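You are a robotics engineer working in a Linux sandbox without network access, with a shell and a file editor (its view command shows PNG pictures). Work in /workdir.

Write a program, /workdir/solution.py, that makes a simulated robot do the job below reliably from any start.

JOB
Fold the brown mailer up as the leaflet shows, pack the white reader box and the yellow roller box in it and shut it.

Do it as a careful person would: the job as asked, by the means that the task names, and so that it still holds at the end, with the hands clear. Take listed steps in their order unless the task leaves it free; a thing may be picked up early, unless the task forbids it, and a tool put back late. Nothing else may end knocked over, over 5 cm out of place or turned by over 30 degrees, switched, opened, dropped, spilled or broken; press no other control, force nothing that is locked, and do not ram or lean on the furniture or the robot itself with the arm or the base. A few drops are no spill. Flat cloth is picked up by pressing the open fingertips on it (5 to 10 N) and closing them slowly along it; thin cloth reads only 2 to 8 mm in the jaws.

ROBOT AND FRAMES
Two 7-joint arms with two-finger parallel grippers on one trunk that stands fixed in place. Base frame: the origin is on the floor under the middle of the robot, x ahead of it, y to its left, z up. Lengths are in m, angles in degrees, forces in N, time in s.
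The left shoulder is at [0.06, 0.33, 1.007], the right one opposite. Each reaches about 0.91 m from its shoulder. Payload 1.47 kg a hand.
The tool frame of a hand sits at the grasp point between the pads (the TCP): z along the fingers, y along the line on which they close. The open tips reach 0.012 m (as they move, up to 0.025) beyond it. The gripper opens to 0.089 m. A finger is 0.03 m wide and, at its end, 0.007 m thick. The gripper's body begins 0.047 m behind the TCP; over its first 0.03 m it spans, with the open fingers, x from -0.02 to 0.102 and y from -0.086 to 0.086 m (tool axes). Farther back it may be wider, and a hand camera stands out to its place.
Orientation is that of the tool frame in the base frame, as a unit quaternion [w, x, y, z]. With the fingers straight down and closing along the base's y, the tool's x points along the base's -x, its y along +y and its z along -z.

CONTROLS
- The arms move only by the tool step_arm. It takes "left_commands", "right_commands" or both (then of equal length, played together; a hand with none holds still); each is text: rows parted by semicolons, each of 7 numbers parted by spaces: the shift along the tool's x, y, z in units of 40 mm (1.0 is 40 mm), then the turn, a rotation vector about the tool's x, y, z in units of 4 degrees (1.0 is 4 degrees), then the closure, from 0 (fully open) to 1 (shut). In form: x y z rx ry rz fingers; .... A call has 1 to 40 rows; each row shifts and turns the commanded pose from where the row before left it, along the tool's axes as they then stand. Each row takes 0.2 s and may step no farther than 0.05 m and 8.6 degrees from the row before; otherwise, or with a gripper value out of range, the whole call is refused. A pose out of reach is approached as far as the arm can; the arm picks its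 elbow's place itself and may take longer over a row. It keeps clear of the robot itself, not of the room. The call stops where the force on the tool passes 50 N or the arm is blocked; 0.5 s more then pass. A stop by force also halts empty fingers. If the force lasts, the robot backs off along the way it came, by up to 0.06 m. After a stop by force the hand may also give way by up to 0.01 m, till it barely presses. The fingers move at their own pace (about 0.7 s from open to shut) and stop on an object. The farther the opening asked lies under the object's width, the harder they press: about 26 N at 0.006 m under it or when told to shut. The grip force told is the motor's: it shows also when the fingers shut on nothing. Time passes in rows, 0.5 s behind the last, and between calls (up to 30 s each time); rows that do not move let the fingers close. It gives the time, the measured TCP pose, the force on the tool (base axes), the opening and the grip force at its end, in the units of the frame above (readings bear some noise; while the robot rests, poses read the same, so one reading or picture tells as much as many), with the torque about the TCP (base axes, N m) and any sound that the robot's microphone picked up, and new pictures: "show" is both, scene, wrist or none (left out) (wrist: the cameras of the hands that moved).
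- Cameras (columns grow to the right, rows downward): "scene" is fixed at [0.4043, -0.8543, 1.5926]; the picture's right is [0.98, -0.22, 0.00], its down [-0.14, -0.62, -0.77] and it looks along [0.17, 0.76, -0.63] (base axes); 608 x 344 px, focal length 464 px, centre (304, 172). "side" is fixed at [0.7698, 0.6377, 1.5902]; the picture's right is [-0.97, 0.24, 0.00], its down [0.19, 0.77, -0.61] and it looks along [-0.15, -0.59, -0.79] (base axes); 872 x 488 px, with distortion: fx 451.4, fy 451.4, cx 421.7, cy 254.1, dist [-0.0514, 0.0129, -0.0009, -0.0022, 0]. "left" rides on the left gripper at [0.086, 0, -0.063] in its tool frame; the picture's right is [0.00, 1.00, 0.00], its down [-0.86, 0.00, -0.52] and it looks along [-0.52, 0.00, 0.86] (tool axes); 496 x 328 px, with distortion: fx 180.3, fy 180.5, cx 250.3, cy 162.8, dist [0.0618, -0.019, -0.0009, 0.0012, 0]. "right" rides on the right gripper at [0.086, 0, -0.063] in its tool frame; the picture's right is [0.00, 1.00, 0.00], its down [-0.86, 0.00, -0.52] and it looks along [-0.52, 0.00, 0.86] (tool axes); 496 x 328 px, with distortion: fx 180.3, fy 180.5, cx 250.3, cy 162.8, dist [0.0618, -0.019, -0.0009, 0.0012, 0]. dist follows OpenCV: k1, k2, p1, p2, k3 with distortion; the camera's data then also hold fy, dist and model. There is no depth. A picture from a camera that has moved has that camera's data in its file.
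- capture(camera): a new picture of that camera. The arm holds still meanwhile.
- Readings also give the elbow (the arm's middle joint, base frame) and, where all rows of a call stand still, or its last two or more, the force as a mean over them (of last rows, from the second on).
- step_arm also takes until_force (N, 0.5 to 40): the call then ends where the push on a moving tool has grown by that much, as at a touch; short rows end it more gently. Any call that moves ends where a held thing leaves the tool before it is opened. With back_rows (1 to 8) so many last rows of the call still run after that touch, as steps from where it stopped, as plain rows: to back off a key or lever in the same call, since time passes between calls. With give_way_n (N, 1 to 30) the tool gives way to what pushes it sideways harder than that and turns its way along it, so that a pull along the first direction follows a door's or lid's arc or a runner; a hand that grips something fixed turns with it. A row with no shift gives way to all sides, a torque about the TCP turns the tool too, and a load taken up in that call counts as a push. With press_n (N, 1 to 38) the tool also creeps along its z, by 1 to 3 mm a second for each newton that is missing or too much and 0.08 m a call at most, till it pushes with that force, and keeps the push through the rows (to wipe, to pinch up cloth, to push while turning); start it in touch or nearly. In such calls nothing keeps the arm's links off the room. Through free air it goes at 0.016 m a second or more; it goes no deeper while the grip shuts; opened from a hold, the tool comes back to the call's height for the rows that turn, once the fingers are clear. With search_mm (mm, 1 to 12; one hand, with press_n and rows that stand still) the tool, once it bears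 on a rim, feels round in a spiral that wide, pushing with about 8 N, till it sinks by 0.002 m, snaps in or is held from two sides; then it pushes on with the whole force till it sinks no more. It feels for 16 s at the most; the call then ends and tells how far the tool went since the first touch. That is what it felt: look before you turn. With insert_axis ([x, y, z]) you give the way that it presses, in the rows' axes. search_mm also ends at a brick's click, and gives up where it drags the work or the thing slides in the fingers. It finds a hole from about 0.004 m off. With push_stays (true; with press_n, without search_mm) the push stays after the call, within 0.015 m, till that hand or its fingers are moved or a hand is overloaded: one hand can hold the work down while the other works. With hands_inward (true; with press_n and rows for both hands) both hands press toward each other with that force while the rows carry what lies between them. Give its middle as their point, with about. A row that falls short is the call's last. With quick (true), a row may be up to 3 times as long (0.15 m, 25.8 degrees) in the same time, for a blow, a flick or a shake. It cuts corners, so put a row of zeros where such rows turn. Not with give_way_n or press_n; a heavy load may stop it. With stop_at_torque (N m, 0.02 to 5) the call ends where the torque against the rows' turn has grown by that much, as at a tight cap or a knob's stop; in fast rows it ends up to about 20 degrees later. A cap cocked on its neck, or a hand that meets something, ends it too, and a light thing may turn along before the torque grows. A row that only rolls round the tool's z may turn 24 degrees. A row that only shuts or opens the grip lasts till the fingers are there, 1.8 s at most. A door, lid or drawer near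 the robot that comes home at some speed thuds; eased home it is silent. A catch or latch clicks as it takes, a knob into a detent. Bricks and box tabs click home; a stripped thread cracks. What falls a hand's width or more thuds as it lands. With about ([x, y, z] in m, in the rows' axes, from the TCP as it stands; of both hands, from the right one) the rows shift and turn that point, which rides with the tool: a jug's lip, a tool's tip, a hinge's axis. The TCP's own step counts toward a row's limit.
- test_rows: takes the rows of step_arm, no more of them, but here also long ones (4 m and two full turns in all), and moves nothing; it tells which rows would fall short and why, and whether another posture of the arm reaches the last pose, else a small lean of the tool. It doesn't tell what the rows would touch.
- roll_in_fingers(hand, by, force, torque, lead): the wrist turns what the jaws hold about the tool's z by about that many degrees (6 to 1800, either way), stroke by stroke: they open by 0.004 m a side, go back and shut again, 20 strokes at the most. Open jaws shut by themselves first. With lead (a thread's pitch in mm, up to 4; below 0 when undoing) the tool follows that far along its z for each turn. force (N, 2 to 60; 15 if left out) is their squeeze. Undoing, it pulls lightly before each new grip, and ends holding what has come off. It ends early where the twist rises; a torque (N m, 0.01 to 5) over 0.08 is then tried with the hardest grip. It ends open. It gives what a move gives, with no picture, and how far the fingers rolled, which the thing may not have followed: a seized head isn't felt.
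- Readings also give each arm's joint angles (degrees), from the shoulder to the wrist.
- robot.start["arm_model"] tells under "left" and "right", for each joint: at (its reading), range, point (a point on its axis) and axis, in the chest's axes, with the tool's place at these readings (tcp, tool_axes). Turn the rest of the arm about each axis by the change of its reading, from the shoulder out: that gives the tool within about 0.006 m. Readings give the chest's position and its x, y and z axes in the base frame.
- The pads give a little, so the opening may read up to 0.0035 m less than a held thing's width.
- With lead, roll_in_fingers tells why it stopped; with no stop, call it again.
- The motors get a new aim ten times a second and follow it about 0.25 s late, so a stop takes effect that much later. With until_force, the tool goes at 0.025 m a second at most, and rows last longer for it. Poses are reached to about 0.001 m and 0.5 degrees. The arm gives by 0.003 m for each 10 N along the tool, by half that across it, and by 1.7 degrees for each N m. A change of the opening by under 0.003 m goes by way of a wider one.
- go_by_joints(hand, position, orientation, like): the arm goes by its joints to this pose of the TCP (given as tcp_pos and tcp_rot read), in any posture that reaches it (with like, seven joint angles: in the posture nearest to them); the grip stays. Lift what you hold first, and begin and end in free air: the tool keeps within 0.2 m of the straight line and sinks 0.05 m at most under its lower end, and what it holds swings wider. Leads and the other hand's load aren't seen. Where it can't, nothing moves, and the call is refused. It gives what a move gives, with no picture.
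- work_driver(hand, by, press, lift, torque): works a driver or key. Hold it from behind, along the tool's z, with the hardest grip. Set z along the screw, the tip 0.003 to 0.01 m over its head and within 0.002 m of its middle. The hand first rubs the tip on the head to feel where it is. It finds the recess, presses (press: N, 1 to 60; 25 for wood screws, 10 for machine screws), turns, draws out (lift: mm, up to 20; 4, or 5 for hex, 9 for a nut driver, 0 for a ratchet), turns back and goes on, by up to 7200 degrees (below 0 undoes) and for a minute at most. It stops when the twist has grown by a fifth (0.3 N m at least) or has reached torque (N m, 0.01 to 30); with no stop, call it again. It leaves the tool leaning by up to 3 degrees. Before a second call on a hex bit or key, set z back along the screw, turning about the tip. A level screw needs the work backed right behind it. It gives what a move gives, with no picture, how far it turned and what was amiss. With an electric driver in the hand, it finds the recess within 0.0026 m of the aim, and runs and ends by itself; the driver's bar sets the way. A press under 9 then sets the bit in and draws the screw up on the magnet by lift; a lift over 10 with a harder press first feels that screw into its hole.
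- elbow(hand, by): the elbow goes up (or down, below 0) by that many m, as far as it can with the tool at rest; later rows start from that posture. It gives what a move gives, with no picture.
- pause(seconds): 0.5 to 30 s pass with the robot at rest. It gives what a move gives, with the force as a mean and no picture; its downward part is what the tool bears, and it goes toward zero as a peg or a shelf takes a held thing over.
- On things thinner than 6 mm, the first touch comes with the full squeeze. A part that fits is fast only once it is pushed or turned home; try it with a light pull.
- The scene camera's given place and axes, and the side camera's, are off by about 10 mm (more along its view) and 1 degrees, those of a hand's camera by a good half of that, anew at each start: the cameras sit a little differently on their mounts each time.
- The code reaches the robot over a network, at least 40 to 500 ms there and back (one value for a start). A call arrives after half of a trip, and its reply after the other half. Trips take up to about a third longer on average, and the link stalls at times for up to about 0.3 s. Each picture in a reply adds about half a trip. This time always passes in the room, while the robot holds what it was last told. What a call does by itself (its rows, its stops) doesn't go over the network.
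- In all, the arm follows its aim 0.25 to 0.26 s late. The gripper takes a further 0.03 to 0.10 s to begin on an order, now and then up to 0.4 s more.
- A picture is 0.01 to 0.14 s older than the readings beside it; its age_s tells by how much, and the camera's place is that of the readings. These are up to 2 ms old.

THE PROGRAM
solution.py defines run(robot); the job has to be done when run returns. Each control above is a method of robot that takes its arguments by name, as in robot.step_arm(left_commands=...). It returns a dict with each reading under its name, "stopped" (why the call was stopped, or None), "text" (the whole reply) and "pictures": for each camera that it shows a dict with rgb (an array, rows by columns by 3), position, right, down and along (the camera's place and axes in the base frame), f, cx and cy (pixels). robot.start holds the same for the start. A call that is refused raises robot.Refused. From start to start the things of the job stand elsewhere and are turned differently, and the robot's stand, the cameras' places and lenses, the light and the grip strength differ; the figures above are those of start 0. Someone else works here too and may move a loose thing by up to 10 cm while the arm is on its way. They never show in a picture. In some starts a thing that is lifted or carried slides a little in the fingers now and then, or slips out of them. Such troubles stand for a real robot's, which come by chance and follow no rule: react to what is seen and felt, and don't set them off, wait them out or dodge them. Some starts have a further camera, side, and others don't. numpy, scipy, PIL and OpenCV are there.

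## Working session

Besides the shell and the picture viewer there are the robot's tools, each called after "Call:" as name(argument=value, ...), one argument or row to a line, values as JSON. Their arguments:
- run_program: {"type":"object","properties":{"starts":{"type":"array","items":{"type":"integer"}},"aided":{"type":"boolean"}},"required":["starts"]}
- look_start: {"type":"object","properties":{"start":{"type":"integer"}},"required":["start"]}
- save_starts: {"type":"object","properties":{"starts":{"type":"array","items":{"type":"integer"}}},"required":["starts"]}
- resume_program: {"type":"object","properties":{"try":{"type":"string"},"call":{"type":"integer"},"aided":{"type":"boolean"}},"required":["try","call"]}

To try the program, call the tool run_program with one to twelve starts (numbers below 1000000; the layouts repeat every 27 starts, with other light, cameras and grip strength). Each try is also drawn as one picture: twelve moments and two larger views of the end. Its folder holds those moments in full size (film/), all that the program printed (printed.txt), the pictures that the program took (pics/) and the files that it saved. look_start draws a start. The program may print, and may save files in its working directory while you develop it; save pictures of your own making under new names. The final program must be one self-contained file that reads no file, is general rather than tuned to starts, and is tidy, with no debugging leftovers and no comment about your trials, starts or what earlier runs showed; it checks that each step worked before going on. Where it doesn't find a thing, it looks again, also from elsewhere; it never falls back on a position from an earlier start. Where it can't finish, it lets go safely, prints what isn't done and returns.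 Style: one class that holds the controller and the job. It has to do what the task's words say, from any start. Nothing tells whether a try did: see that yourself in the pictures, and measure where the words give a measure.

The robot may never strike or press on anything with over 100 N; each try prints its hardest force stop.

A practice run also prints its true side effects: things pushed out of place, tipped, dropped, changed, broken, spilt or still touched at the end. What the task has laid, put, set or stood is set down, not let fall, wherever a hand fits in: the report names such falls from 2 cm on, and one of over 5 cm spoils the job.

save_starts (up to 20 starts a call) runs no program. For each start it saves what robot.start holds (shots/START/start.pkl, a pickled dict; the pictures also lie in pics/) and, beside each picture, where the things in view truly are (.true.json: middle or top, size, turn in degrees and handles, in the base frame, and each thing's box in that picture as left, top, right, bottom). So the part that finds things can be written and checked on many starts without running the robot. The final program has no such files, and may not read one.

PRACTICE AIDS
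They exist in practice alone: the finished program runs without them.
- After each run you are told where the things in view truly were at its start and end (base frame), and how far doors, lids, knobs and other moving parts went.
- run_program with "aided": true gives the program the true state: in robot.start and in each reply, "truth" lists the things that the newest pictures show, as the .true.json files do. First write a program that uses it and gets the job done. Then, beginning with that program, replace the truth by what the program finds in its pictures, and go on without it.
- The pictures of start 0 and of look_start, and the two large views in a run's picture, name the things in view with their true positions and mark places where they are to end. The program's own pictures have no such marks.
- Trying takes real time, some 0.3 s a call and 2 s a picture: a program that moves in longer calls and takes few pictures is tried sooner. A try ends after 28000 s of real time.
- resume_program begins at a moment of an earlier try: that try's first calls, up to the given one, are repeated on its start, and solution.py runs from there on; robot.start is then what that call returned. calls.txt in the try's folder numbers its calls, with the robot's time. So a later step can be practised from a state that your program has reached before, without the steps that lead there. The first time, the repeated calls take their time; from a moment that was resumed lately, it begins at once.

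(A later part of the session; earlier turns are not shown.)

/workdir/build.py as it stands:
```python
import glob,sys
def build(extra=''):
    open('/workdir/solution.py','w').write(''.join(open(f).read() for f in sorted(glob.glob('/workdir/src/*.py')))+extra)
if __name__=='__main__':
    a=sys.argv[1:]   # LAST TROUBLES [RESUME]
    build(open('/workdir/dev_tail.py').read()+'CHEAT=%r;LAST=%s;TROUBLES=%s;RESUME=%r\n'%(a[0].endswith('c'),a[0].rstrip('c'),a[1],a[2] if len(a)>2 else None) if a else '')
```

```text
truly, parts that move: brown mailer right front ear turns from 90 (shut) to 0 (open) degrees: -0 at the start, -17.8 to 145.5 on the way, 89.5 at the end; brown mailer left lid wing turns from 90 (shut) to 0 (open) degrees: -0 at the start, -0 to 153.4 on the way, 89 at the end; brown mailer left back ear turns from 90 (shut) to 0 (open) degrees: -0 at the start, -4.9 to 147.1 on the way, 89.5 at the end; brown mailer right wall top turns from 90 (shut) to 0 (open) degrees: -0 at the start, -0 to 98.4 on the way, 83.7 at the end; brown mailer right inner wall turns from 90 (shut) to 0 (open) degrees: -0 at the start, -0 to 109.5 on the way, 95.6 at the end; brown mailer right outer wall turns from 90 (shut) to 0 (open) degrees: 0 at the start, 0 to 90.5 on the way, 89.6 at the end; brown mailer front wall turns from 90 (shut) to 0 (open) degrees: -0 at the start, -0 to 144 on the way, 88.2 at the end; brown mailer lid turns from 90 (shut) to 0 (open) degrees: -0 at the start, -5.2 to 91.2 on the way, 91.1 at the end
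Trying to stand the walls upright: the arm was stopped: stopped in row 3 (right hand): the force on the tool passed its limit at 50 N (the readings are from after the stop); the commanded pose is now the measured one
The mailer is folded, packed and shut.

start 3018: the program ran to its end; ended at 728 s after 337 calls; force stops 0; side effects: none; picture: runs/097_start3018/film.png
truly, at the start (base frame, m): brown mailer middle [0.459, 0.015, 0.741], turned -100.0 degrees; white reader box middle [0.54, -0.377, 0.749], turned 156.0 degrees; brown mailer inside top [0.463, 0.015, 0.743], turned -100.0 degrees; yellow roller box middle [0.611, 0.243, 0.749], turned -39.0 degrees; green display box middle [0.444, -0.296, 0.749], turned -114.0 degrees; blue battery middle [0.575, -0.187, 0.749], turned -74.0 degrees; brown mailer right inner wall middle [0.424, -0.178, 0.741], turned to 0.0 degrees (shut 90.0, open 0.0); brown mailer left front ear middle [0.396, 0.149, 0.741], turned to -0.0 degrees (shut 90.0, open 0.0); brown mailer right wall top middle [0.43, -0.145, 0.741], turned to 0.0 degrees (shut 90.0, open 0.0); red keypad box middle [0.395, 0.298, 0.749], turned -66.0 degrees; brown mailer left wall top middle [0.488, 0.176, 0.741], turned to 0.0 degrees (shut 90.0, open 0.0); brown mailer left inner wall middle [0.494, 0.208, 0.741], turned to 0.0 degrees (shut 90.0, open 0.0); brown mailer left outer wall middle [0.482, 0.142, 0.741], turned to -0.0 degrees (shut 90.0, open 0.0); brown mailer right back ear middle [0.522, -0.118, 0.741], turned to 0.0 degrees (shut 90.0, open 0.0); brown mailer right outer wall middle [0.436, -0.112, 0.741], turned to -0.0 degrees (shut 90.0, open 0.0); brown mailer right lid wing middle [0.61, -0.123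, 0.741], turned to 0.0 degrees (shut 90.0, open 0.0)
truly, at the end (base frame, m): brown mailer middle [0.444, 0.004, 0.741], turned -95.0 degrees; white reader box middle [0.443, -0.027, 0.752], turned 175.0 degrees; yellow roller box middle [0.448, 0.028, 0.752], turned -5.0 degrees; brown mailer right wall top middle [0.435, -0.09, 0.803], turned to 83.1 degrees (shut 90.0, open 0.0); brown mailer left wall top middle [0.453, 0.099, 0.803], turned to 81.9 degrees (shut 90.0, open 0.0); brown mailer right outer wall middle [0.435, -0.094, 0.772], turned to 89.6 degrees (shut 90.0, open 0.0); brown mailer right lid wing middle [0.437, -0.083, 0.778], turned to 89.0 degrees (shut 90.0, open 0.0); brown mailer right inner wall middle [0.436, -0.087, 0.773], turned to 96.2 degrees (shut 90.0, open 0.0); brown mailer left front ear middle [0.421, 0.102, 0.771], turned to 89.5 degrees (shut 90.0, open 0.0); brown mailer left outer wall middle [0.453, 0.103, 0.772], turned to 89.6 degrees (shut 90.0, open 0.0); brown mailer left lid wing middle [0.453, 0.091, 0.778], turned to 89.0 degrees (shut 90.0, open 0.0); brown mailer left inner wall middle [0.453, 0.095, 0.773], turned to 97.4 degrees (shut 90.0, open 0.0); brown mailer left back ear middle [0.484, 0.096, 0.77], turned to 89.5 degrees (shut 90.0, open 0.0); red keypad box middle [0.395, 0.298, 0.749], turned -66.0 degrees; green display box middle [0.444, -0.296, 0.749], turned -114.0 degrees; brown mailer lid middle [0.444, 0.004, 0.8], turned to 91.1 degrees (shut 90.0, open 0.0)
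truly, parts that move: brown mailer right inner wall turns from 90 (shut) to 0 (open) degrees: 0 at the start, 0 to 110 on the way, 96.2 at the end; brown mailer left front ear turns from 90 (shut) to 0 (open) degrees: -0 at the start, -13.8 to 148.3 on the way, 89.5 at the end; brown mailer right wall top turns from 90 (shut) to 0 (open) degrees: 0 at the start, 0 to 98.9 on the way, 83.1 at the end; brown mailer left wall top turns from 90 (shut) to 0 (open) degrees: 0 at the start, -0.2 to 99 on the way, 81.9 at the end; brown mailer left inner wall turns from 90 (shut) to 0 (open) degrees: 0 at the start, 0 to 109.3 on the way, 97.4 at the end; brown mailer left outer wall turns from 90 (shut) to 0 (open) degrees: -0 at the start, -0 to 90.5 on the way, 89.6 at the end; brown mailer right back ear turns from 90 (shut) to 0 (open) degrees: 0 at the start, -3.9 to 148.6 on the way, 89.5 at the end; brown mailer right outer wall turns from 90 (shut) to 0 (open) degrees: -0 at the start, -0 to 90.6 on the way, 89.6 at the end
The mailer is folded, packed and shut.

start 3019: the program ran to its end; ended at 581 s after 335 calls; force stops 0; side effects: none; picture: runs/097_start3019/film.png
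truly, at the start (base frame, m): brown mailer middle [0.485, 0.101, 0.741], turned -81.0 degrees; white reader box middle [0.663, -0.079, 0.749], turned -125.0 degrees; brown mailer inside top [0.489, 0.102, 0.743], turned -81.0 degrees; yellow roller box middle [0.667, 0.336, 0.749], turned -172.0 degrees; brown mailer left inner wall middle [0.455, 0.295, 0.741], turned to 0.0 degrees (shut 90.0, open 0.0); spare printer module middle [0.549, 0.383, 0.756], turned -87.0 degrees; brown mailer left wall top middle [0.46, 0.262, 0.741], turned to 0.0 degrees (shut 90.0, open 0.0); brown mailer left outer wall middle [0.465, 0.228, 0.741], turned to -0.0 degrees (shut 90.0, open 0.0); red keypad box middle [0.383, 0.375, 0.749], turned -60.0 degrees; brown mailer left back ear middle [0.551, 0.233, 0.741], turned to 0.0 degrees (shut 90.0, open 0.0); green display box middle [0.381, -0.144, 0.749], turned -98.0 degrees; brown mailer right inner wall middle [0.515, -0.093, 0.741], turned to 0.0 degrees (shut 90.0, open 0.0); brown mailer left front ear middle [0.382, 0.206, 0.741], turned to -0.0 degrees (shut 90.0, open 0.0); brown mailer right wall top middle [0.51, -0.06, 0.741], turned to 0.0 degrees (shut 90.0, open 0.0); blue battery middle [0.548, -0.191, 0.749], turned -111.0 degrees; brown mailer right front ear middle [0.419, -0.031, 0.741], turned to -0.0 degrees (shut 90.0, open 0.0)
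truly, at the end (base frame, m): brown mailer middle [0.465, 0.089, 0.741], turned -92.0 degrees; white reader box middle [0.463, 0.062, 0.752], turned 179.0 degrees; brown mailer inside top [0.469, 0.089, 0.743], turned -92.0 degrees; yellow roller box middle [0.468, 0.116, 0.752], turned -2.0 degrees; brown mailer right wall top middle [0.461, -0.006, 0.803], turned to 81.7 degrees (shut 90.0, open 0.0); brown mailer left wall top middle [0.468, 0.184, 0.803], turned to 81.8 degrees (shut 90.0, open 0.0); brown mailer right outer wall middle [0.461, -0.01, 0.772], turned to 89.6 degrees (shut 90.0, open 0.0); brown mailer right lid wing middle [0.462, 0.001, 0.778], turned to 89.0 degrees (shut 90.0, open 0.0); brown mailer right inner wall middle [0.462, -0.003, 0.773], turned to 97.6 degrees (shut 90.0, open 0.0); brown mailer right front ear middle [0.43, -0.005, 0.771], turned to 89.5 degrees (shut 90.0, open 0.0); brown mailer left outer wall middle [0.468, 0.187, 0.772], turned to 89.6 degrees (shut 90.0, open 0.0); brown mailer left front ear middle [0.436, 0.185, 0.771], turned to 89.5 degrees (shut 90.0, open 0.0); brown mailer left lid wing middle [0.469, 0.176, 0.778], turned to 89.0 degrees (shut 90.0, open 0.0); brown mailer left inner wall middle [0.468, 0.18, 0.773], turned to 97.4 degrees (shut 90.0, open 0.0); brown mailer right back ear middle [0.492, -0.007, 0.77], turned to 89.5 degrees (shut 90.0, open 0.0); green display box middle [0.381, -0.144, 0.749], turned -98.0 degrees
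truly, parts that move: brown mailer left inner wall turns from 90 (shut) to 0 (open) degrees: 0 at the start, 0 to 109.2 on the way, 97.4 at the end; brown mailer left wall top turns from 90 (shut) to 0 (open) degrees: 0 at the start, -0.2 to 99.1 on the way, 81.8 at the end; brown mailer left outer wall turns from 90 (shut) to 0 (open) degrees: -0 at the start, -0.6 to 90.4 on the way, 89.6 at the end; brown mailer left back ear turns from 90 (shut) to 0 (open) degrees: 0 at the start, -5 to 147.9 on the way, 89.5 at the end; brown mailer right inner wall turns from 90 (shut) to 0 (open) degrees: 0 at the start, 0 to 109.4 on the way, 97.6 at the end; brown mailer left front ear turns from 90 (shut) to 0 (open) degrees: -0 at the start, -12.5 to 146.1 on the way, 89.5 at the end; brown mailer right wall top turns from 90 (shut) to 0 (open) degrees: 0 at the start, 0 to 99.1 on the way, 81.7 at the end; brown mailer right front ear turns from 90 (shut) to 0 (open) degrees: -0 at the start, -12.5 to 148.8 on the way, 89.5 at the end
The mailer is folded, packed and shut.

start 3020: the program ran to its end; ended at 736 s after 333 calls; force stops 0; side effects: none; picture: runs/097_start3020/film.png
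truly, at the start (base frame, m): brown mailer middle [0.399, 0.017, 0.741], turned -82.0 degrees; white reader box middle [0.59, -0.342, 0.749], turned 76.0 degrees; brown mailer inside top [0.403, 0.018, 0.743], turned -82.0 degrees; yellow roller box middle [0.522, 0.253, 0.749], turned -177.0 degrees; brown mailer left back ear middle [0.466, 0.148, 0.741], turned to 0.0 degrees (shut 90.0, open 0.0); brown mailer left outer wall middle [0.38, 0.145, 0.741], turned to -0.0 degrees (shut 90.0, open 0.0); brown mailer left wall top middle [0.375, 0.178, 0.741], turned to 0.0 degrees (shut 90.0, open 0.0); brown mailer left inner wall middle [0.37, 0.211, 0.741], turned to 0.0 degrees (shut 90.0, open 0.0); brown mailer left lid wing middle [0.554, 0.151, 0.741], turned to 0.0 degrees (shut 90.0, open 0.0); brown mailer back wall middle [0.485, 0.03, 0.741], turned to -0.0 degrees (shut 90.0, open 0.0); brown mailer left front ear middle [0.297, 0.123, 0.741], turned to -0.0 degrees (shut 90.0, open 0.0); brown mailer lid middle [0.569, 0.042, 0.741], turned to -0.0 degrees (shut 90.0, open 0.0); spare printer module middle [0.497, 0.334, 0.756], turned -78.0 degrees; brown mailer right inner wall middle [0.428, -0.177, 0.741], turned to 0.0 degrees (shut 90.0, open 0.0); red keypad box middle [0.368, 0.325, 0.749], turned -112.0 degrees; brown mailer front wall middle [0.313, 0.004, 0.741], turned to 0.0 degrees (shut 90.0, open 0.0)
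truly, at the end (base frame, m): brown mailer middle [0.397, 0.01, 0.741], turned -92.0 degrees; white reader box middle [0.399, -0.018, 0.752], turned -2.0 degrees; brown mailer inside top [0.401, 0.01, 0.743], turned -92.0 degrees; yellow roller box middle [0.4, 0.036, 0.752], turned 178.0 degrees; brown mailer right wall top middle [0.394, -0.085, 0.803], turned to 82.0 degrees (shut 90.0, open 0.0); brown mailer left wall top middle [0.401, 0.105, 0.803], turned to 81.7 degrees (shut 90.0, open 0.0); brown mailer right outer wall middle [0.394, -0.089, 0.772], turned to 89.6 degrees (shut 90.0, open 0.0); brown mailer right lid wing middle [0.395, -0.077, 0.778], turned to 89.0 degrees (shut 90.0, open 0.0); brown mailer right front ear middle [0.361, -0.084, 0.771], turned to 89.5 degrees (shut 90.0, open 0.0); brown mailer right inner wall middle [0.394, -0.081, 0.773], turned to 97.2 degrees (shut 90.0, open 0.0); brown mailer left front ear middle [0.368, 0.106, 0.771], turned to 89.5 degrees (shut 90.0, open 0.0); brown mailer left outer wall middle [0.401, 0.108, 0.772], turned to 89.6 degrees (shut 90.0, open 0.0); brown mailer left lid wing middle [0.401, 0.097, 0.778], turned to 89.0 degrees (shut 90.0, open 0.0); brown mailer left inner wall middle [0.4, 0.101, 0.773], turned to 97.5 degrees (shut 90.0, open 0.0); brown mailer right back ear middle [0.425, -0.086, 0.77], turned to 89.5 degrees (shut 90.0, open 0.0); brown mailer left back ear middle [0.431, 0.104, 0.77], turned to 89.5 degrees (shut 90.0, open 0.0)
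truly, parts that move: brown mailer left back ear turns from 90 (shut) to 0 (open) degrees: 0 at the start, -5.3 to 147.4 on the way, 89.5 at the end; brown mailer left outer wall turns from 90 (shut) to 0 (open) degrees: -0 at the start, -0.1 to 90.5 on the way, 89.6 at the end; brown mailer left wall top turns from 90 (shut) to 0 (open) degrees: 0 at the start, -0.1 to 99 on the way, 81.7 at the end; brown mailer left inner wall turns from 90 (shut) to 0 (open) degrees: 0 at the start, 0 to 109.5 on the way, 97.5 at the end; brown mailer left lid wing turns from 90 (shut) to 0 (open) degrees: 0 at the start, 0 to 155.6 on the way, 89 at the end; brown mailer back wall turns from 90 (shut) to 0 (open) degrees: -0 at the start, -0.1 to 140 on the way, 91.2 at the end; brown mailer left front ear turns from 90 (shut) to 0 (open) degrees: -0 at the start, -17.1 to 148.6 on the way, 89.5 at the end; brown mailer lid turns from 90 (shut) to 0 (open) degrees: -0 at the start, -4.3 to 91.2 on the way, 91.1 at the end
The mailer is folded, packed and shut.

start 3021: the program ran to its end; ended at 614 s after 335 calls; force stops 0; side effects: none; picture: runs/097_start3021/film.png
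truly, at the start (base frame, m): brown mailer middle [0.405, -0.097, 0.741], turned -71.0 degrees; white reader box middle [0.663, -0.306, 0.749], turned 5.0 degrees; brown mailer inside top [0.408, -0.096, 0.743], turned -71.0 degrees; yellow roller box middle [0.692, 0.213, 0.749], turned -141.0 degrees; brown mailer left back ear middle [0.448, 0.044, 0.741], turned to 0.0 degrees (shut 90.0, open 0.0); brown mailer left lid wing middle [0.534, 0.062, 0.741], turned to 0.0 degrees (shut 90.0, open 0.0); spare printer module middle [0.504, 0.19, 0.756], turned -100.0 degrees; brown mailer left wall top middle [0.353, 0.057, 0.741], turned to 0.0 degrees (shut 90.0, open 0.0); brown mailer left outer wall middle [0.364, 0.025, 0.741], turned to -0.0 degrees (shut 90.0, open 0.0); red keypad box middle [0.415, 0.197, 0.749], turned -99.0 degrees; brown mailer left inner wall middle [0.342, 0.089, 0.741], turned to 0.0 degrees (shut 90.0, open 0.0); brown mailer back wall middle [0.487, -0.069, 0.741], turned to -0.0 degrees (shut 90.0, open 0.0); brown mailer lid middle [0.568, -0.042, 0.741], turned to -0.0 degrees (shut 90.0, open 0.0); brown mailer right outer wall middle [0.446, -0.219, 0.741], turned to -0.0 degrees (shut 90.0, open 0.0); brown mailer right front ear middle [0.362, -0.238, 0.741], turned to -0.0 degrees (shut 90.0, open 0.0); brown mailer right wall top middle [0.457, -0.252, 0.741], turned to 0.0 degrees (shut 90.0, open 0.0)
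truly, at the end (base frame, m): brown mailer middle [0.433, -0.121, 0.741], turned -87.0 degrees; white reader box middle [0.436, -0.153, 0.752], turned -177.0 degrees; brown mailer inside top [0.437, -0.121, 0.743], turned -87.0 degrees; yellow roller box middle [0.436, -0.098, 0.752], turned -177.0 degrees; brown mailer right wall top middle [0.438, -0.217, 0.803], turned to 85.6 degrees (shut 90.0, open 0.0); brown mailer left wall top middle [0.428, -0.026, 0.803], turned to 81.7 degrees (shut 90.0, open 0.0); brown mailer right front ear middle [0.406, -0.218, 0.771], turned to 89.5 degrees (shut 90.0, open 0.0); brown mailer right outer wall middle [0.438, -0.22, 0.772], turned to 89.6 degrees (shut 90.0, open 0.0); brown mailer right lid wing middle [0.438, -0.209, 0.778], turned to 89.0 degrees (shut 90.0, open 0.0); green display box middle [0.359, -0.342, 0.749], turned -68.0 degrees; brown mailer right inner wall middle [0.438, -0.213, 0.773], turned to 93.7 degrees (shut 90.0, open 0.0); brown mailer left outer wall middle [0.428, -0.023, 0.772], turned to 89.6 degrees (shut 90.0, open 0.0); brown mailer left lid wing middle [0.429, -0.034, 0.778], turned to 89.0 degrees (shut 90.0, open 0.0); brown mailer left inner wall middle [0.429, -0.03, 0.773], turned to 97.5 degrees (shut 90.0, open 0.0); brown mailer left front ear middle [0.397, -0.028, 0.771], turned to 89.5 degrees (shut 90.0, open 0.0); brown mailer right back ear middle [0.469, -0.215, 0.77], turned to 89.5 degrees (shut 90.0, open 0.0)
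truly, parts that move: brown mailer left back ear turns from 90 (shut) to 0 (open) degrees: 0 at the start, -4.7 to 151.6 on the way, 89.5 at the end; brown mailer left lid wing turns from 90 (shut) to 0 (open) degrees: 0 at the start, 0 to 154.1 on the way, 89 at the end; brown mailer left wall top turns from 90 (shut) to 0 (open) degrees: 0 at the start, -0.1 to 98.9 on the way, 81.7 at the end; brown mailer left outer wall turns from 90 (shut) to 0 (open) degrees: -0 at the start, -0 to 92.9 on the way, 89.6 at the end; brown mailer left inner wall turns from 90 (shut) to 0 (open) degrees: 0 at the start, 0 to 109.6 on the way, 97.5 at the end; brown mailer back wall turns from 90 (shut) to 0 (open) degrees: -0 at the start, -0.1 to 139.5 on the way, 91.2 at the end; brown mailer lid turns from 90 (shut) to 0 (open) degrees: -0 at the start, -5.6 to 91.2 on the way, 91.1 at the end; brown mailer right outer wall turns from 90 (shut) to 0 (open) degrees: -0 at the start, -0 to 90.6 on the way, 89.6 at the end
The mailer is folded, packed and shut.

start 3022: the program ran to its end; ended at 640 s after 321 calls; force stops 0; side effects: none; picture: runs/097_start3022/film.png
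truly, at the start (base frame, m): brown mailer middle [0.459, 0.057, 0.741], turned -91.0 degrees; white reader box middle [0.629, -0.264, 0.749], turned 149.0 degrees; brown mailer inside top [0.463, 0.057, 0.743], turned -91.0 degrees; yellow roller box middle [0.692, 0.27, 0.749], turned 108.0 degrees; brown mailer right inner wall middle [0.458, -0.139, 0.741], turned to 0.0 degrees (shut 90.0, open 0.0); brown mailer right wall top middle [0.458, -0.106, 0.741], turned to 0.0 degrees (shut 90.0, open 0.0); brown mailer right outer wall middle [0.458, -0.072, 0.741], turned to -0.0 degrees (shut 90.0, open 0.0); brown mailer right front ear middle [0.373, -0.062, 0.741], turned to -0.0 degrees (shut 90.0, open 0.0); cover sheet middle [0.56, 0.62, 0.776], turned 0.0 degrees; green display box middle [0.508, -0.306, 0.749], turned -100.0 degrees; brown mailer right back ear middle [0.544, -0.064, 0.741], turned to 0.0 degrees (shut 90.0, open 0.0); sheet rest middle [0.56, 0.62, 0.757], turned 0.0 degrees; blue battery middle [0.618, -0.196, 0.749], turned -84.0 degrees; brown mailer right lid wing middle [0.631, -0.054, 0.741], turned to 0.0 degrees (shut 90.0, open 0.0); brown mailer front wall middle [0.373, 0.058, 0.741], turned to 0.0 degrees (shut 90.0, open 0.0); short divider middle [0.4, 0.92, 0.756], turned -90.0 degrees
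truly, at the end (base frame, m): brown mailer middle [0.456, 0.043, 0.741], turned -95.0 degrees; white reader box middle [0.454, 0.016, 0.752], turned 175.0 degrees; brown mailer inside top [0.459, 0.043, 0.743], turned -95.0 degrees; yellow roller box middle [0.459, 0.068, 0.752], turned 175.0 degrees; brown mailer right wall top middle [0.448, -0.052, 0.803], turned to 81.8 degrees (shut 90.0, open 0.0); brown mailer left wall top middle [0.463, 0.138, 0.803], turned to 82.1 degrees (shut 90.0, open 0.0); brown mailer right outer wall middle [0.448, -0.055, 0.772], turned to 89.6 degrees (shut 90.0, open 0.0); brown mailer right lid wing middle [0.449, -0.044, 0.778], turned to 89.0 degrees (shut 90.0, open 0.0); brown mailer left front ear middle [0.431, 0.141, 0.771], turned to 89.5 degrees (shut 90.0, open 0.0); brown mailer right inner wall middle [0.448, -0.048, 0.773], turned to 97.4 degrees (shut 90.0, open 0.0); brown mailer left outer wall middle [0.464, 0.141, 0.772], turned to 89.6 degrees (shut 90.0, open 0.0); brown mailer left lid wing middle [0.463, 0.13, 0.778], turned to 89.0 degrees (shut 90.0, open 0.0); brown mailer right front ear middle [0.416, -0.049, 0.771], turned to 89.5 degrees (shut 90.0, open 0.0); brown mailer left inner wall middle [0.463, 0.134, 0.773], turned to 97.2 degrees (shut 90.0, open 0.0); brown mailer right back ear middle [0.479, -0.054, 0.77], turned to 89.5 degrees (shut 90.0, open 0.0); brown mailer left back ear middle [0.494, 0.135, 0.77], turned to 89.5 degrees (shut 90.0, open 0.0)
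truly, parts that move: brown mailer right inner wall turns from 90 (shut) to 0 (open) degrees: 0 at the start, 0 to 109.9 on the way, 97.4 at the end; brown mailer right wall top turns from 90 (shut) to 0 (open) degrees: 0 at the start, 0 to 98.8 on the way, 81.8 at the end; brown mailer right outer wall turns from 90 (shut) to 0 (open) degrees: -0 at the start, -0 to 91.8 on the way, 89.6 at the end; brown mailer right front ear turns from 90 (shut) to 0 (open) degrees: -0 at the start, -11.6 to 145.9 on the way, 89.5 at the end; brown mailer right back ear turns from 90 (shut) to 0 (open) degrees: 0 at the start, -4.7 to 146.5 on the way, 89.5 at the end; brown mailer right lid wing turns from 90 (shut) to 0 (open) degrees: 0 at the start, -16.9 to 159.2 on the way, 89 at the end; brown mailer front wall turns from 90 (shut) to 0 (open) degrees: 0 at the start, 0 to 141.3 on the way, 89.1 at the end; brown mailer left outer wall turns from 90 (shut) to 0 (open) degrees: -0 at the start, -0.3 to 90.4 on the way, 89.6 at the end
The mailer is folded, packed and shut.

start 3023: the program ran to its end; ended at 617 s after 333 calls; force stops 0; side effects: none; picture: runs/097_start3023/film.png
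truly, at the start (base frame, m): brown mailer middle [0.578, 0.096, 0.741], turned -93.0 degrees; white reader box middle [0.743, -0.184, 0.749], turned 39.0 degrees; brown mailer inside top [0.582, 0.095, 0.743], turned -93.0 degrees; yellow roller box middle [0.777, 0.443, 0.749], turned 89.0 degrees
truly, at the end (base frame, m): brown mailer middle [0.517, 0.095, 0.741], turned -91.0 degrees; white reader box middle [0.514, 0.067, 0.752], turned -1.0 degrees; brown mailer inside top [0.521, 0.095, 0.743], turned -91.0 degrees; yellow roller box middle [0.522, 0.121, 0.752], turned 0.0 degrees; brown mailer right wall top middle [0.515, 0.0, 0.803], turned to 81.6 degrees (shut 90.0, open 0.0); brown mailer left wall top middle [0.518, 0.19, 0.803], turned to 81.0 degrees (shut 90.0, open 0.0); brown mailer right outer wall middle [0.515, -0.004, 0.772], turned to 89.6 degrees (shut 90.0, open 0.0); brown mailer right lid wing middle [0.516, 0.007, 0.778], turned to 89.0 degrees (shut 90.0, open 0.0); brown mailer right front ear middle [0.483, 0.0, 0.771], turned to 89.5 degrees (shut 90.0, open 0.0); brown mailer right inner wall middle [0.515, 0.003, 0.774], turned to 97.7 degrees (shut 90.0, open 0.0); brown mailer left outer wall middle [0.518, 0.193, 0.772], turned to 89.6 degrees (shut 90.0, open 0.0); brown mailer left front ear middle [0.486, 0.19, 0.771], turned to 89.5 degrees (shut 90.0, open 0.0); brown mailer left lid wing middle [0.519, 0.182, 0.778], turned to 89.0 degrees (shut 90.0, open 0.0); brown mailer left inner wall middle [0.518, 0.186, 0.774], turned to 98.2 degrees (shut 90.0, open 0.0); brown mailer right back ear middle [0.546, -0.001, 0.77], turned to 89.5 degrees (shut 90.0, open 0.0); brown mailer left back ear middle [0.549, 0.189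, 0.77], turned to 89.5 degrees (shut 90.0, open 0.0)
truly, parts that move: brown mailer right inner wall turns from 90 (shut) to 0 (open) degrees: 0 at the start, 0 to 109.7 on the way, 97.7 at the end; brown mailer right wall top turns from 90 (shut) to 0 (open) degrees: 0 at the start, 0 to 99 on the way, 81.6 at the end; brown mailer right front ear turns from 90 (shut) to 0 (open) degrees: -0 at the start, -14 to 143.3 on the way, 89.5 at the end; brown mailer right outer wall turns from 90 (shut) to 0 (open) degrees: -0 at the start, -0 to 90.8 on the way, 89.6 at the end; brown mailer right back ear turns from 90 (shut) to 0 (open) degrees: 0 at the start, -4.2 to 147.9 on the way, 89.5 at the end; brown mailer front wall turns from 90 (shut) to 0 (open) degrees: 0 at the start, -1.4 to 142.5 on the way, 89.1 at the end; brown mailer right lid wing turns from 90 (shut) to 0 (open) degrees: 0 at the start, -16 to 158 on the way, 89 at the end; brown mailer left front ear turns from 90 (shut) to 0 (open) degrees: -0 at the start, -14 to 145.2 on the way, 89.5 at the end
The mailer is folded, packed and shut.
```

View /workdir/runs/097_start3015/film.png

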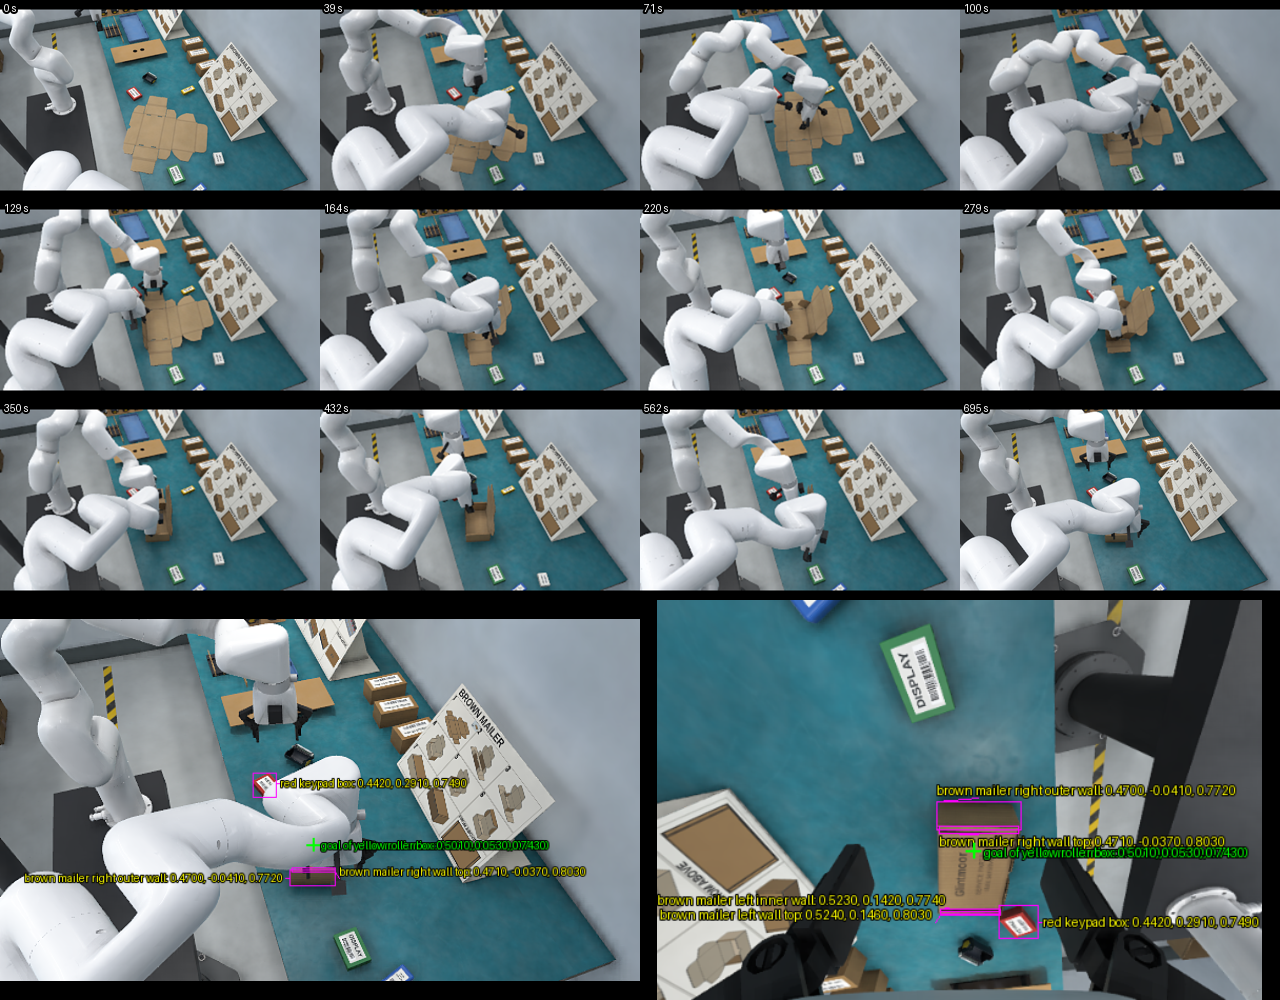

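```bash
cd /workdir; cp -r src /tmp/src_097; sed -n 165,260p runs/097_start3012/calls.txt | awk '{printf "%s:%s:%s  ", $1,$2,substr($4,1,3)}'; ls runs/097_start3012/pics | sed -n 40,110p | grep png | tr '\n' ' '
```

```text
165:287.9:ste  166:289.6:ste  167:291.2:ste  168:293.0:ste  169:294.1:ste  170:295.0:ste  171:295.8:ste  172:296.6:ste  173:298.0:ste  174:299.4:ste  175:301.2:ste  176:306.2:go_  177:308.2:ste  178:308.3:cap  179:308.5:cap  180:311.3:ste  181:312.1:ste  182:314.0:ste  183:315.4:ste  184:317.8:ste  185:320.1:ste  186:320.3:cap  187:320.4:cap  188:322.6:go_  189:324.3:ste  190:324.4:cap  191:324.6:cap  192:326.8:ste  193:333.6:ste  194:335.0:ste  195:336.0:ste  196:337.4:ste  197:338.8:ste  198:340.4:ste  199:342.1:go_  200:344.0:go_  201:344.1:cap  202:344.2:cap  203:345.9:go_  204:350.2:go_  205:350.3:cap  206:350.5:cap  207:355.6:ste  208:358.0:ste  209:358.1:cap  210:358.2:cap  211:360.2:ste  212:362.4:ste  213:365.0:ste  214:367.8:ste  215:370.4:ste  216:370.6:cap  217:370.7:cap  218:372.4:ste  219:373.8:ste  220:375.6:ste  221:380.8:go_  222:382.5:ste  223:386.9:go_  224:387.0:cap  225:387.1:cap  226:391.0:ste  227:393.1:ste  228:394.7:ste  229:394.8:cap  230:394.9:cap  231:397.8:ste  232:399.0:ste  233:400.6:ste  234:402.3:ste  235:404.1:ste  236:405.8:ste  237:407.1:ste  238:408.0:ste  239:408.8:ste  240:409.6:ste  241:411.0:ste  242:412.6:ste  243:414.9:ste  244:420.0:go_  245:422.2:ste  246:422.3:cap  247:422.5:cap  248:426.1:ste  249:427.2:ste  250:429.0:ste  251:430.4:ste  252:432.8:ste  253:434.4:ste  254:434.5:cap  255:434.6:cap  256:436.8:go_  257:438.4:ste  258:438.5:cap  259:438.7:cap  260:440.1:ste  044_left.png 055_right.png 056_left.png 062_right.png 063_left.png 070_right.png 071_left.png 082_right.png 083_left.png 091_right.png 092_left.png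 105_right.png 106_left.png 109_right.png 110_left.png 114_right.png 115_left.png 125_right.png 126_left.png 133_right.png 134_left.png 138_right.png 139_left.png 148_right.png 149_left.png 152_right.png 153_left.png 160_right.png 161_left.png 169_right.png 170_left.png 174_right.png 175_left.png 181_right.png 183_left.png 188_right.png 
```

```bash
cd /workdir; cmp solution.py /tmp/sol_097.py && echo same; wc -l solution.py; ls runs | tail -15; grep -n "def " src/70_shut.py src/50_fold.py
```

```text
same
1698 solution.py
094_start3011
095_start3011
096_start3011
097_start3012
097_start3013
097_start3014
097_start3015
097_start3016
097_start3017
097_start3018
097_start3019
097_start3020
097_start3021
097_start3022
097_start3023
src/70_shut.py:4:    def lid_lean(self):
src/70_shut.py:7:    def fold_tuck_flap(self):
src/70_shut.py:9:        def pinching(angle, u, closure):
src/70_shut.py:28:    def fold_wing(self, side):
src/70_shut.py:30:        def behind(angle, shift=(0, 0, 0)):
src/70_shut.py:52:    def lean_on_left_wall(self, u):
src/70_shut.py:60:    def guide_lid(self, *paths):
src/70_shut.py:67:    def shut_lid(self):
src/70_shut.py:69:        def at_wing(angle, length, u, width, gap=0):
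src/70_shut.py:74:        def at_corner(length, u, width, axes):
src/70_shut.py:77:        def at_flap(angle, bend, radius):
src/70_shut.py:85:        def on_top(angle, length, lean):
src/50_fold.py:4:    def bearing(self, side):
src/50_fold.py:9:    def station(self, side, camera, out=200):
src/50_fold.py:15:    def park(self, side, out=200):
src/50_fold.py:25:    def ready(self, side, camera):
src/50_fold.py:31:    def release(self, side):
src/50_fold.py:49:    def check_grip(self, side, what, least=1.2, most=6.5):
src/50_fold.py:53:    def hold_flat(self, point, axes, closure, newtons, want=None):
src/50_fold.py:60:    def on_front_wall(self, side, radius, closure, angle=75, tipped=0):
src/50_fold.py:66:    def hold_front_wall(self, side, newtons):
src/50_fold.py:79:    def hold_side_wall(self, side):
src/50_fold.py:92:    def lift_front_edge(self):
src/50_fold.py:94:        def at_edge(out, z):
src/50_fold.py:107:    def fold_front_wall(self):
src/50_fold.py:109:        def behind(angle, radius, u=80, lean=None):
src/50_fold.py:137:    def start_back_crease(self):
src/50_fold.py:139:        def swinging(angles):
src/50_fold.py:162:    def fold_back_wall(self):
src/50_fold.py:166:        def behind(angle, radius, u, axes):
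src/50_fold.py:171:        def over(angle):
src/50_fold.py:196:    def fold_ear(self, side, end):
src/50_fold.py:200:        def axes(angle):
src/50_fold.py:206:        def behind(angle, shift=(0, 0, 0), lean=None):
src/50_fold.py:219:    def fold_ears(self, side):
src/50_fold.py:235:    def under_flap(self, side, v, point, lean=35, camera=180, depth=14):
src/50_fold.py:241:    def flap_end(angle, tilt=0):
src/50_fold.py:245:    def raise_side(self, side):
src/50_fold.py:247:        def under(point, lean=35, depth=14):
src/50_fold.py:250:        def lifting(angle):
src/50_fold.py:254:        def tipped(tilt):
src/50_fold.py:275:    def on_ears(self, side, u, v, z, closure):
src/50_fold.py:278:    def straddle_ears(self, side, v, z):
src/50_fold.py:286:    def pinch_ears(self, side, newtons=0):
src/50_fold.py:294:    def drag_ears(self, side):
src/50_fold.py:307:    def ease_ears(self, side, rise):
src/50_fold.py:313:    def leave_ears(self, side):
src/50_fold.py:321:    def square_walls(self):
src/50_fold.py:352:    def raise_sunken_flaps(self):
src/50_fold.py:362:    def roll_side(self, side):
src/50_fold.py:364:        def raising(angle):
src/50_fold.py:369:        def astride(point, width, gap, depth=0.0):
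src/50_fold.py:373:        def bending(angle, radius, width, gap, depth=0.0):
src/50_fold.py:377:        def folding(angle, radius):
src/50_fold.py:381:        def closing(width, z):
src/50_fold.py:402:    def latch(self, side):
src/50_fold.py:404:        def above(z, closure):
src/50_fold.py:425:    def roll_right_side(self):
src/50_fold.py:430:    def roll_left_side(self):
```

```bash
cd /workdir; cat runs/097_start3012/printed.txt; ls runs/097_start3012 runs/097_start3012/pics | head -120; cat /tmp/peek.py; cat /tmp/exp.py
```

```text
Trying to roll in the right wall: the right flap cannot be stood up
Trying to roll in the right wall: the right flap cannot be stood up
Trying to roll in the right wall: the right flap cannot be stood up
Trying to roll in the right wall: the right flap cannot be stood up
Not done: roll in the right wall, roll in the left wall, pack the white reader box, pack the yellow roller box, fold the tuck flap, fold the right wing, fold the left wing, shut the lid
runs/097_start3012:
calls.txt
film
film.png
pics
printed.txt
solution.py

runs/097_start3012/pics:
000_left.json
000_left.png
000_right.json
000_right.png
000_scene.json
000_scene.png
000_side.json
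000_side.png
003_right.json
003_right.png
004_left.json
004_left.png
007_right.json
007_right.png
008_left.json
008_left.png
010_right.json
010_right.png
011_left.json
011_left.png
014_right.json
014_right.png
015_left.json
015_left.png
020_right.json
020_right.png
021_left.json
021_left.png
028_right.json
028_right.png
029_left.json
029_left.png
037_right.json
037_right.png
038_left.json
038_left.png
043_right.json
043_right.png
044_left.json
044_left.png
055_right.json
055_right.png
056_left.json
056_left.png
062_right.json
062_right.png
063_left.json
063_left.png
070_right.json
070_right.png
071_left.json
071_left.png
082_right.json
082_right.png
083_left.json
083_left.png
091_right.json
091_right.png
092_left.json
092_left.png
105_right.json
105_right.png
106_left.json
106_left.png
109_right.json
109_right.png
110_left.json
110_left.png
114_right.json
114_right.png
115_left.json
115_left.png
125_right.json
125_right.png
126_left.json
126_left.png
133_right.json
133_right.png
134_left.json
134_left.png
138_right.json
138_right.png
139_left.json
139_left.png
148_right.json
148_right.png
149_left.json
149_left.png
152_right.json
152_right.png
153_left.json
153_left.png
160_right.json
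160_right.png
161_left.json
161_left.png
169_right.json
169_right.png
170_left.json
170_left.png
174_right.json
174_right.png
175_left.json
175_left.png
181_right.json
181_right.png
183_left.json
183_left.png
188_right.json
188_right.png
189_left.json
def run(robot):
    print(robot.start['text'])
    seen={}
    for c in ('scene','side','left','right'):
        try:
            t=robot.capture(camera=c).get('truth')
            for x in (t['things'] if isinstance(t, dict) else t or []): seen[x['name']]=x
        except Exception as e: print(c,e)
    print({n[13:]:round(x['now']) for n,x in seen.items() if 'now' in x and n.startswith('brown mailer')})
    m=seen.get('brown mailer'); print(m and (m['centre'],m['yaw'],m['tilt']))
import sys; sys.path.insert(0,'/workdir')
import build
tail=open('/workdir/dev_tail.py').read()+"CHEAT=False;LAST=99;TROUBLES=3;RESUME=None\n"+'''
def make(robot, pkl, xy, yaw, closure):
    spy = Spy(robot)
    j = Dev.__new__(Dev); j.__dict__.update(pickle.load(open(pkl, 'rb'))); j.robot = spy; j.reading = robot.start
    j.set_frame(xy, yaw); j.aim = {h: j.pose(h) for h in HAND}; j.unsure = {h: True for h in HAND}; j.closure = closure; j.troubles = 0
    return j
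'''+open(sys.argv[1]).read()
build.build(tail)
```

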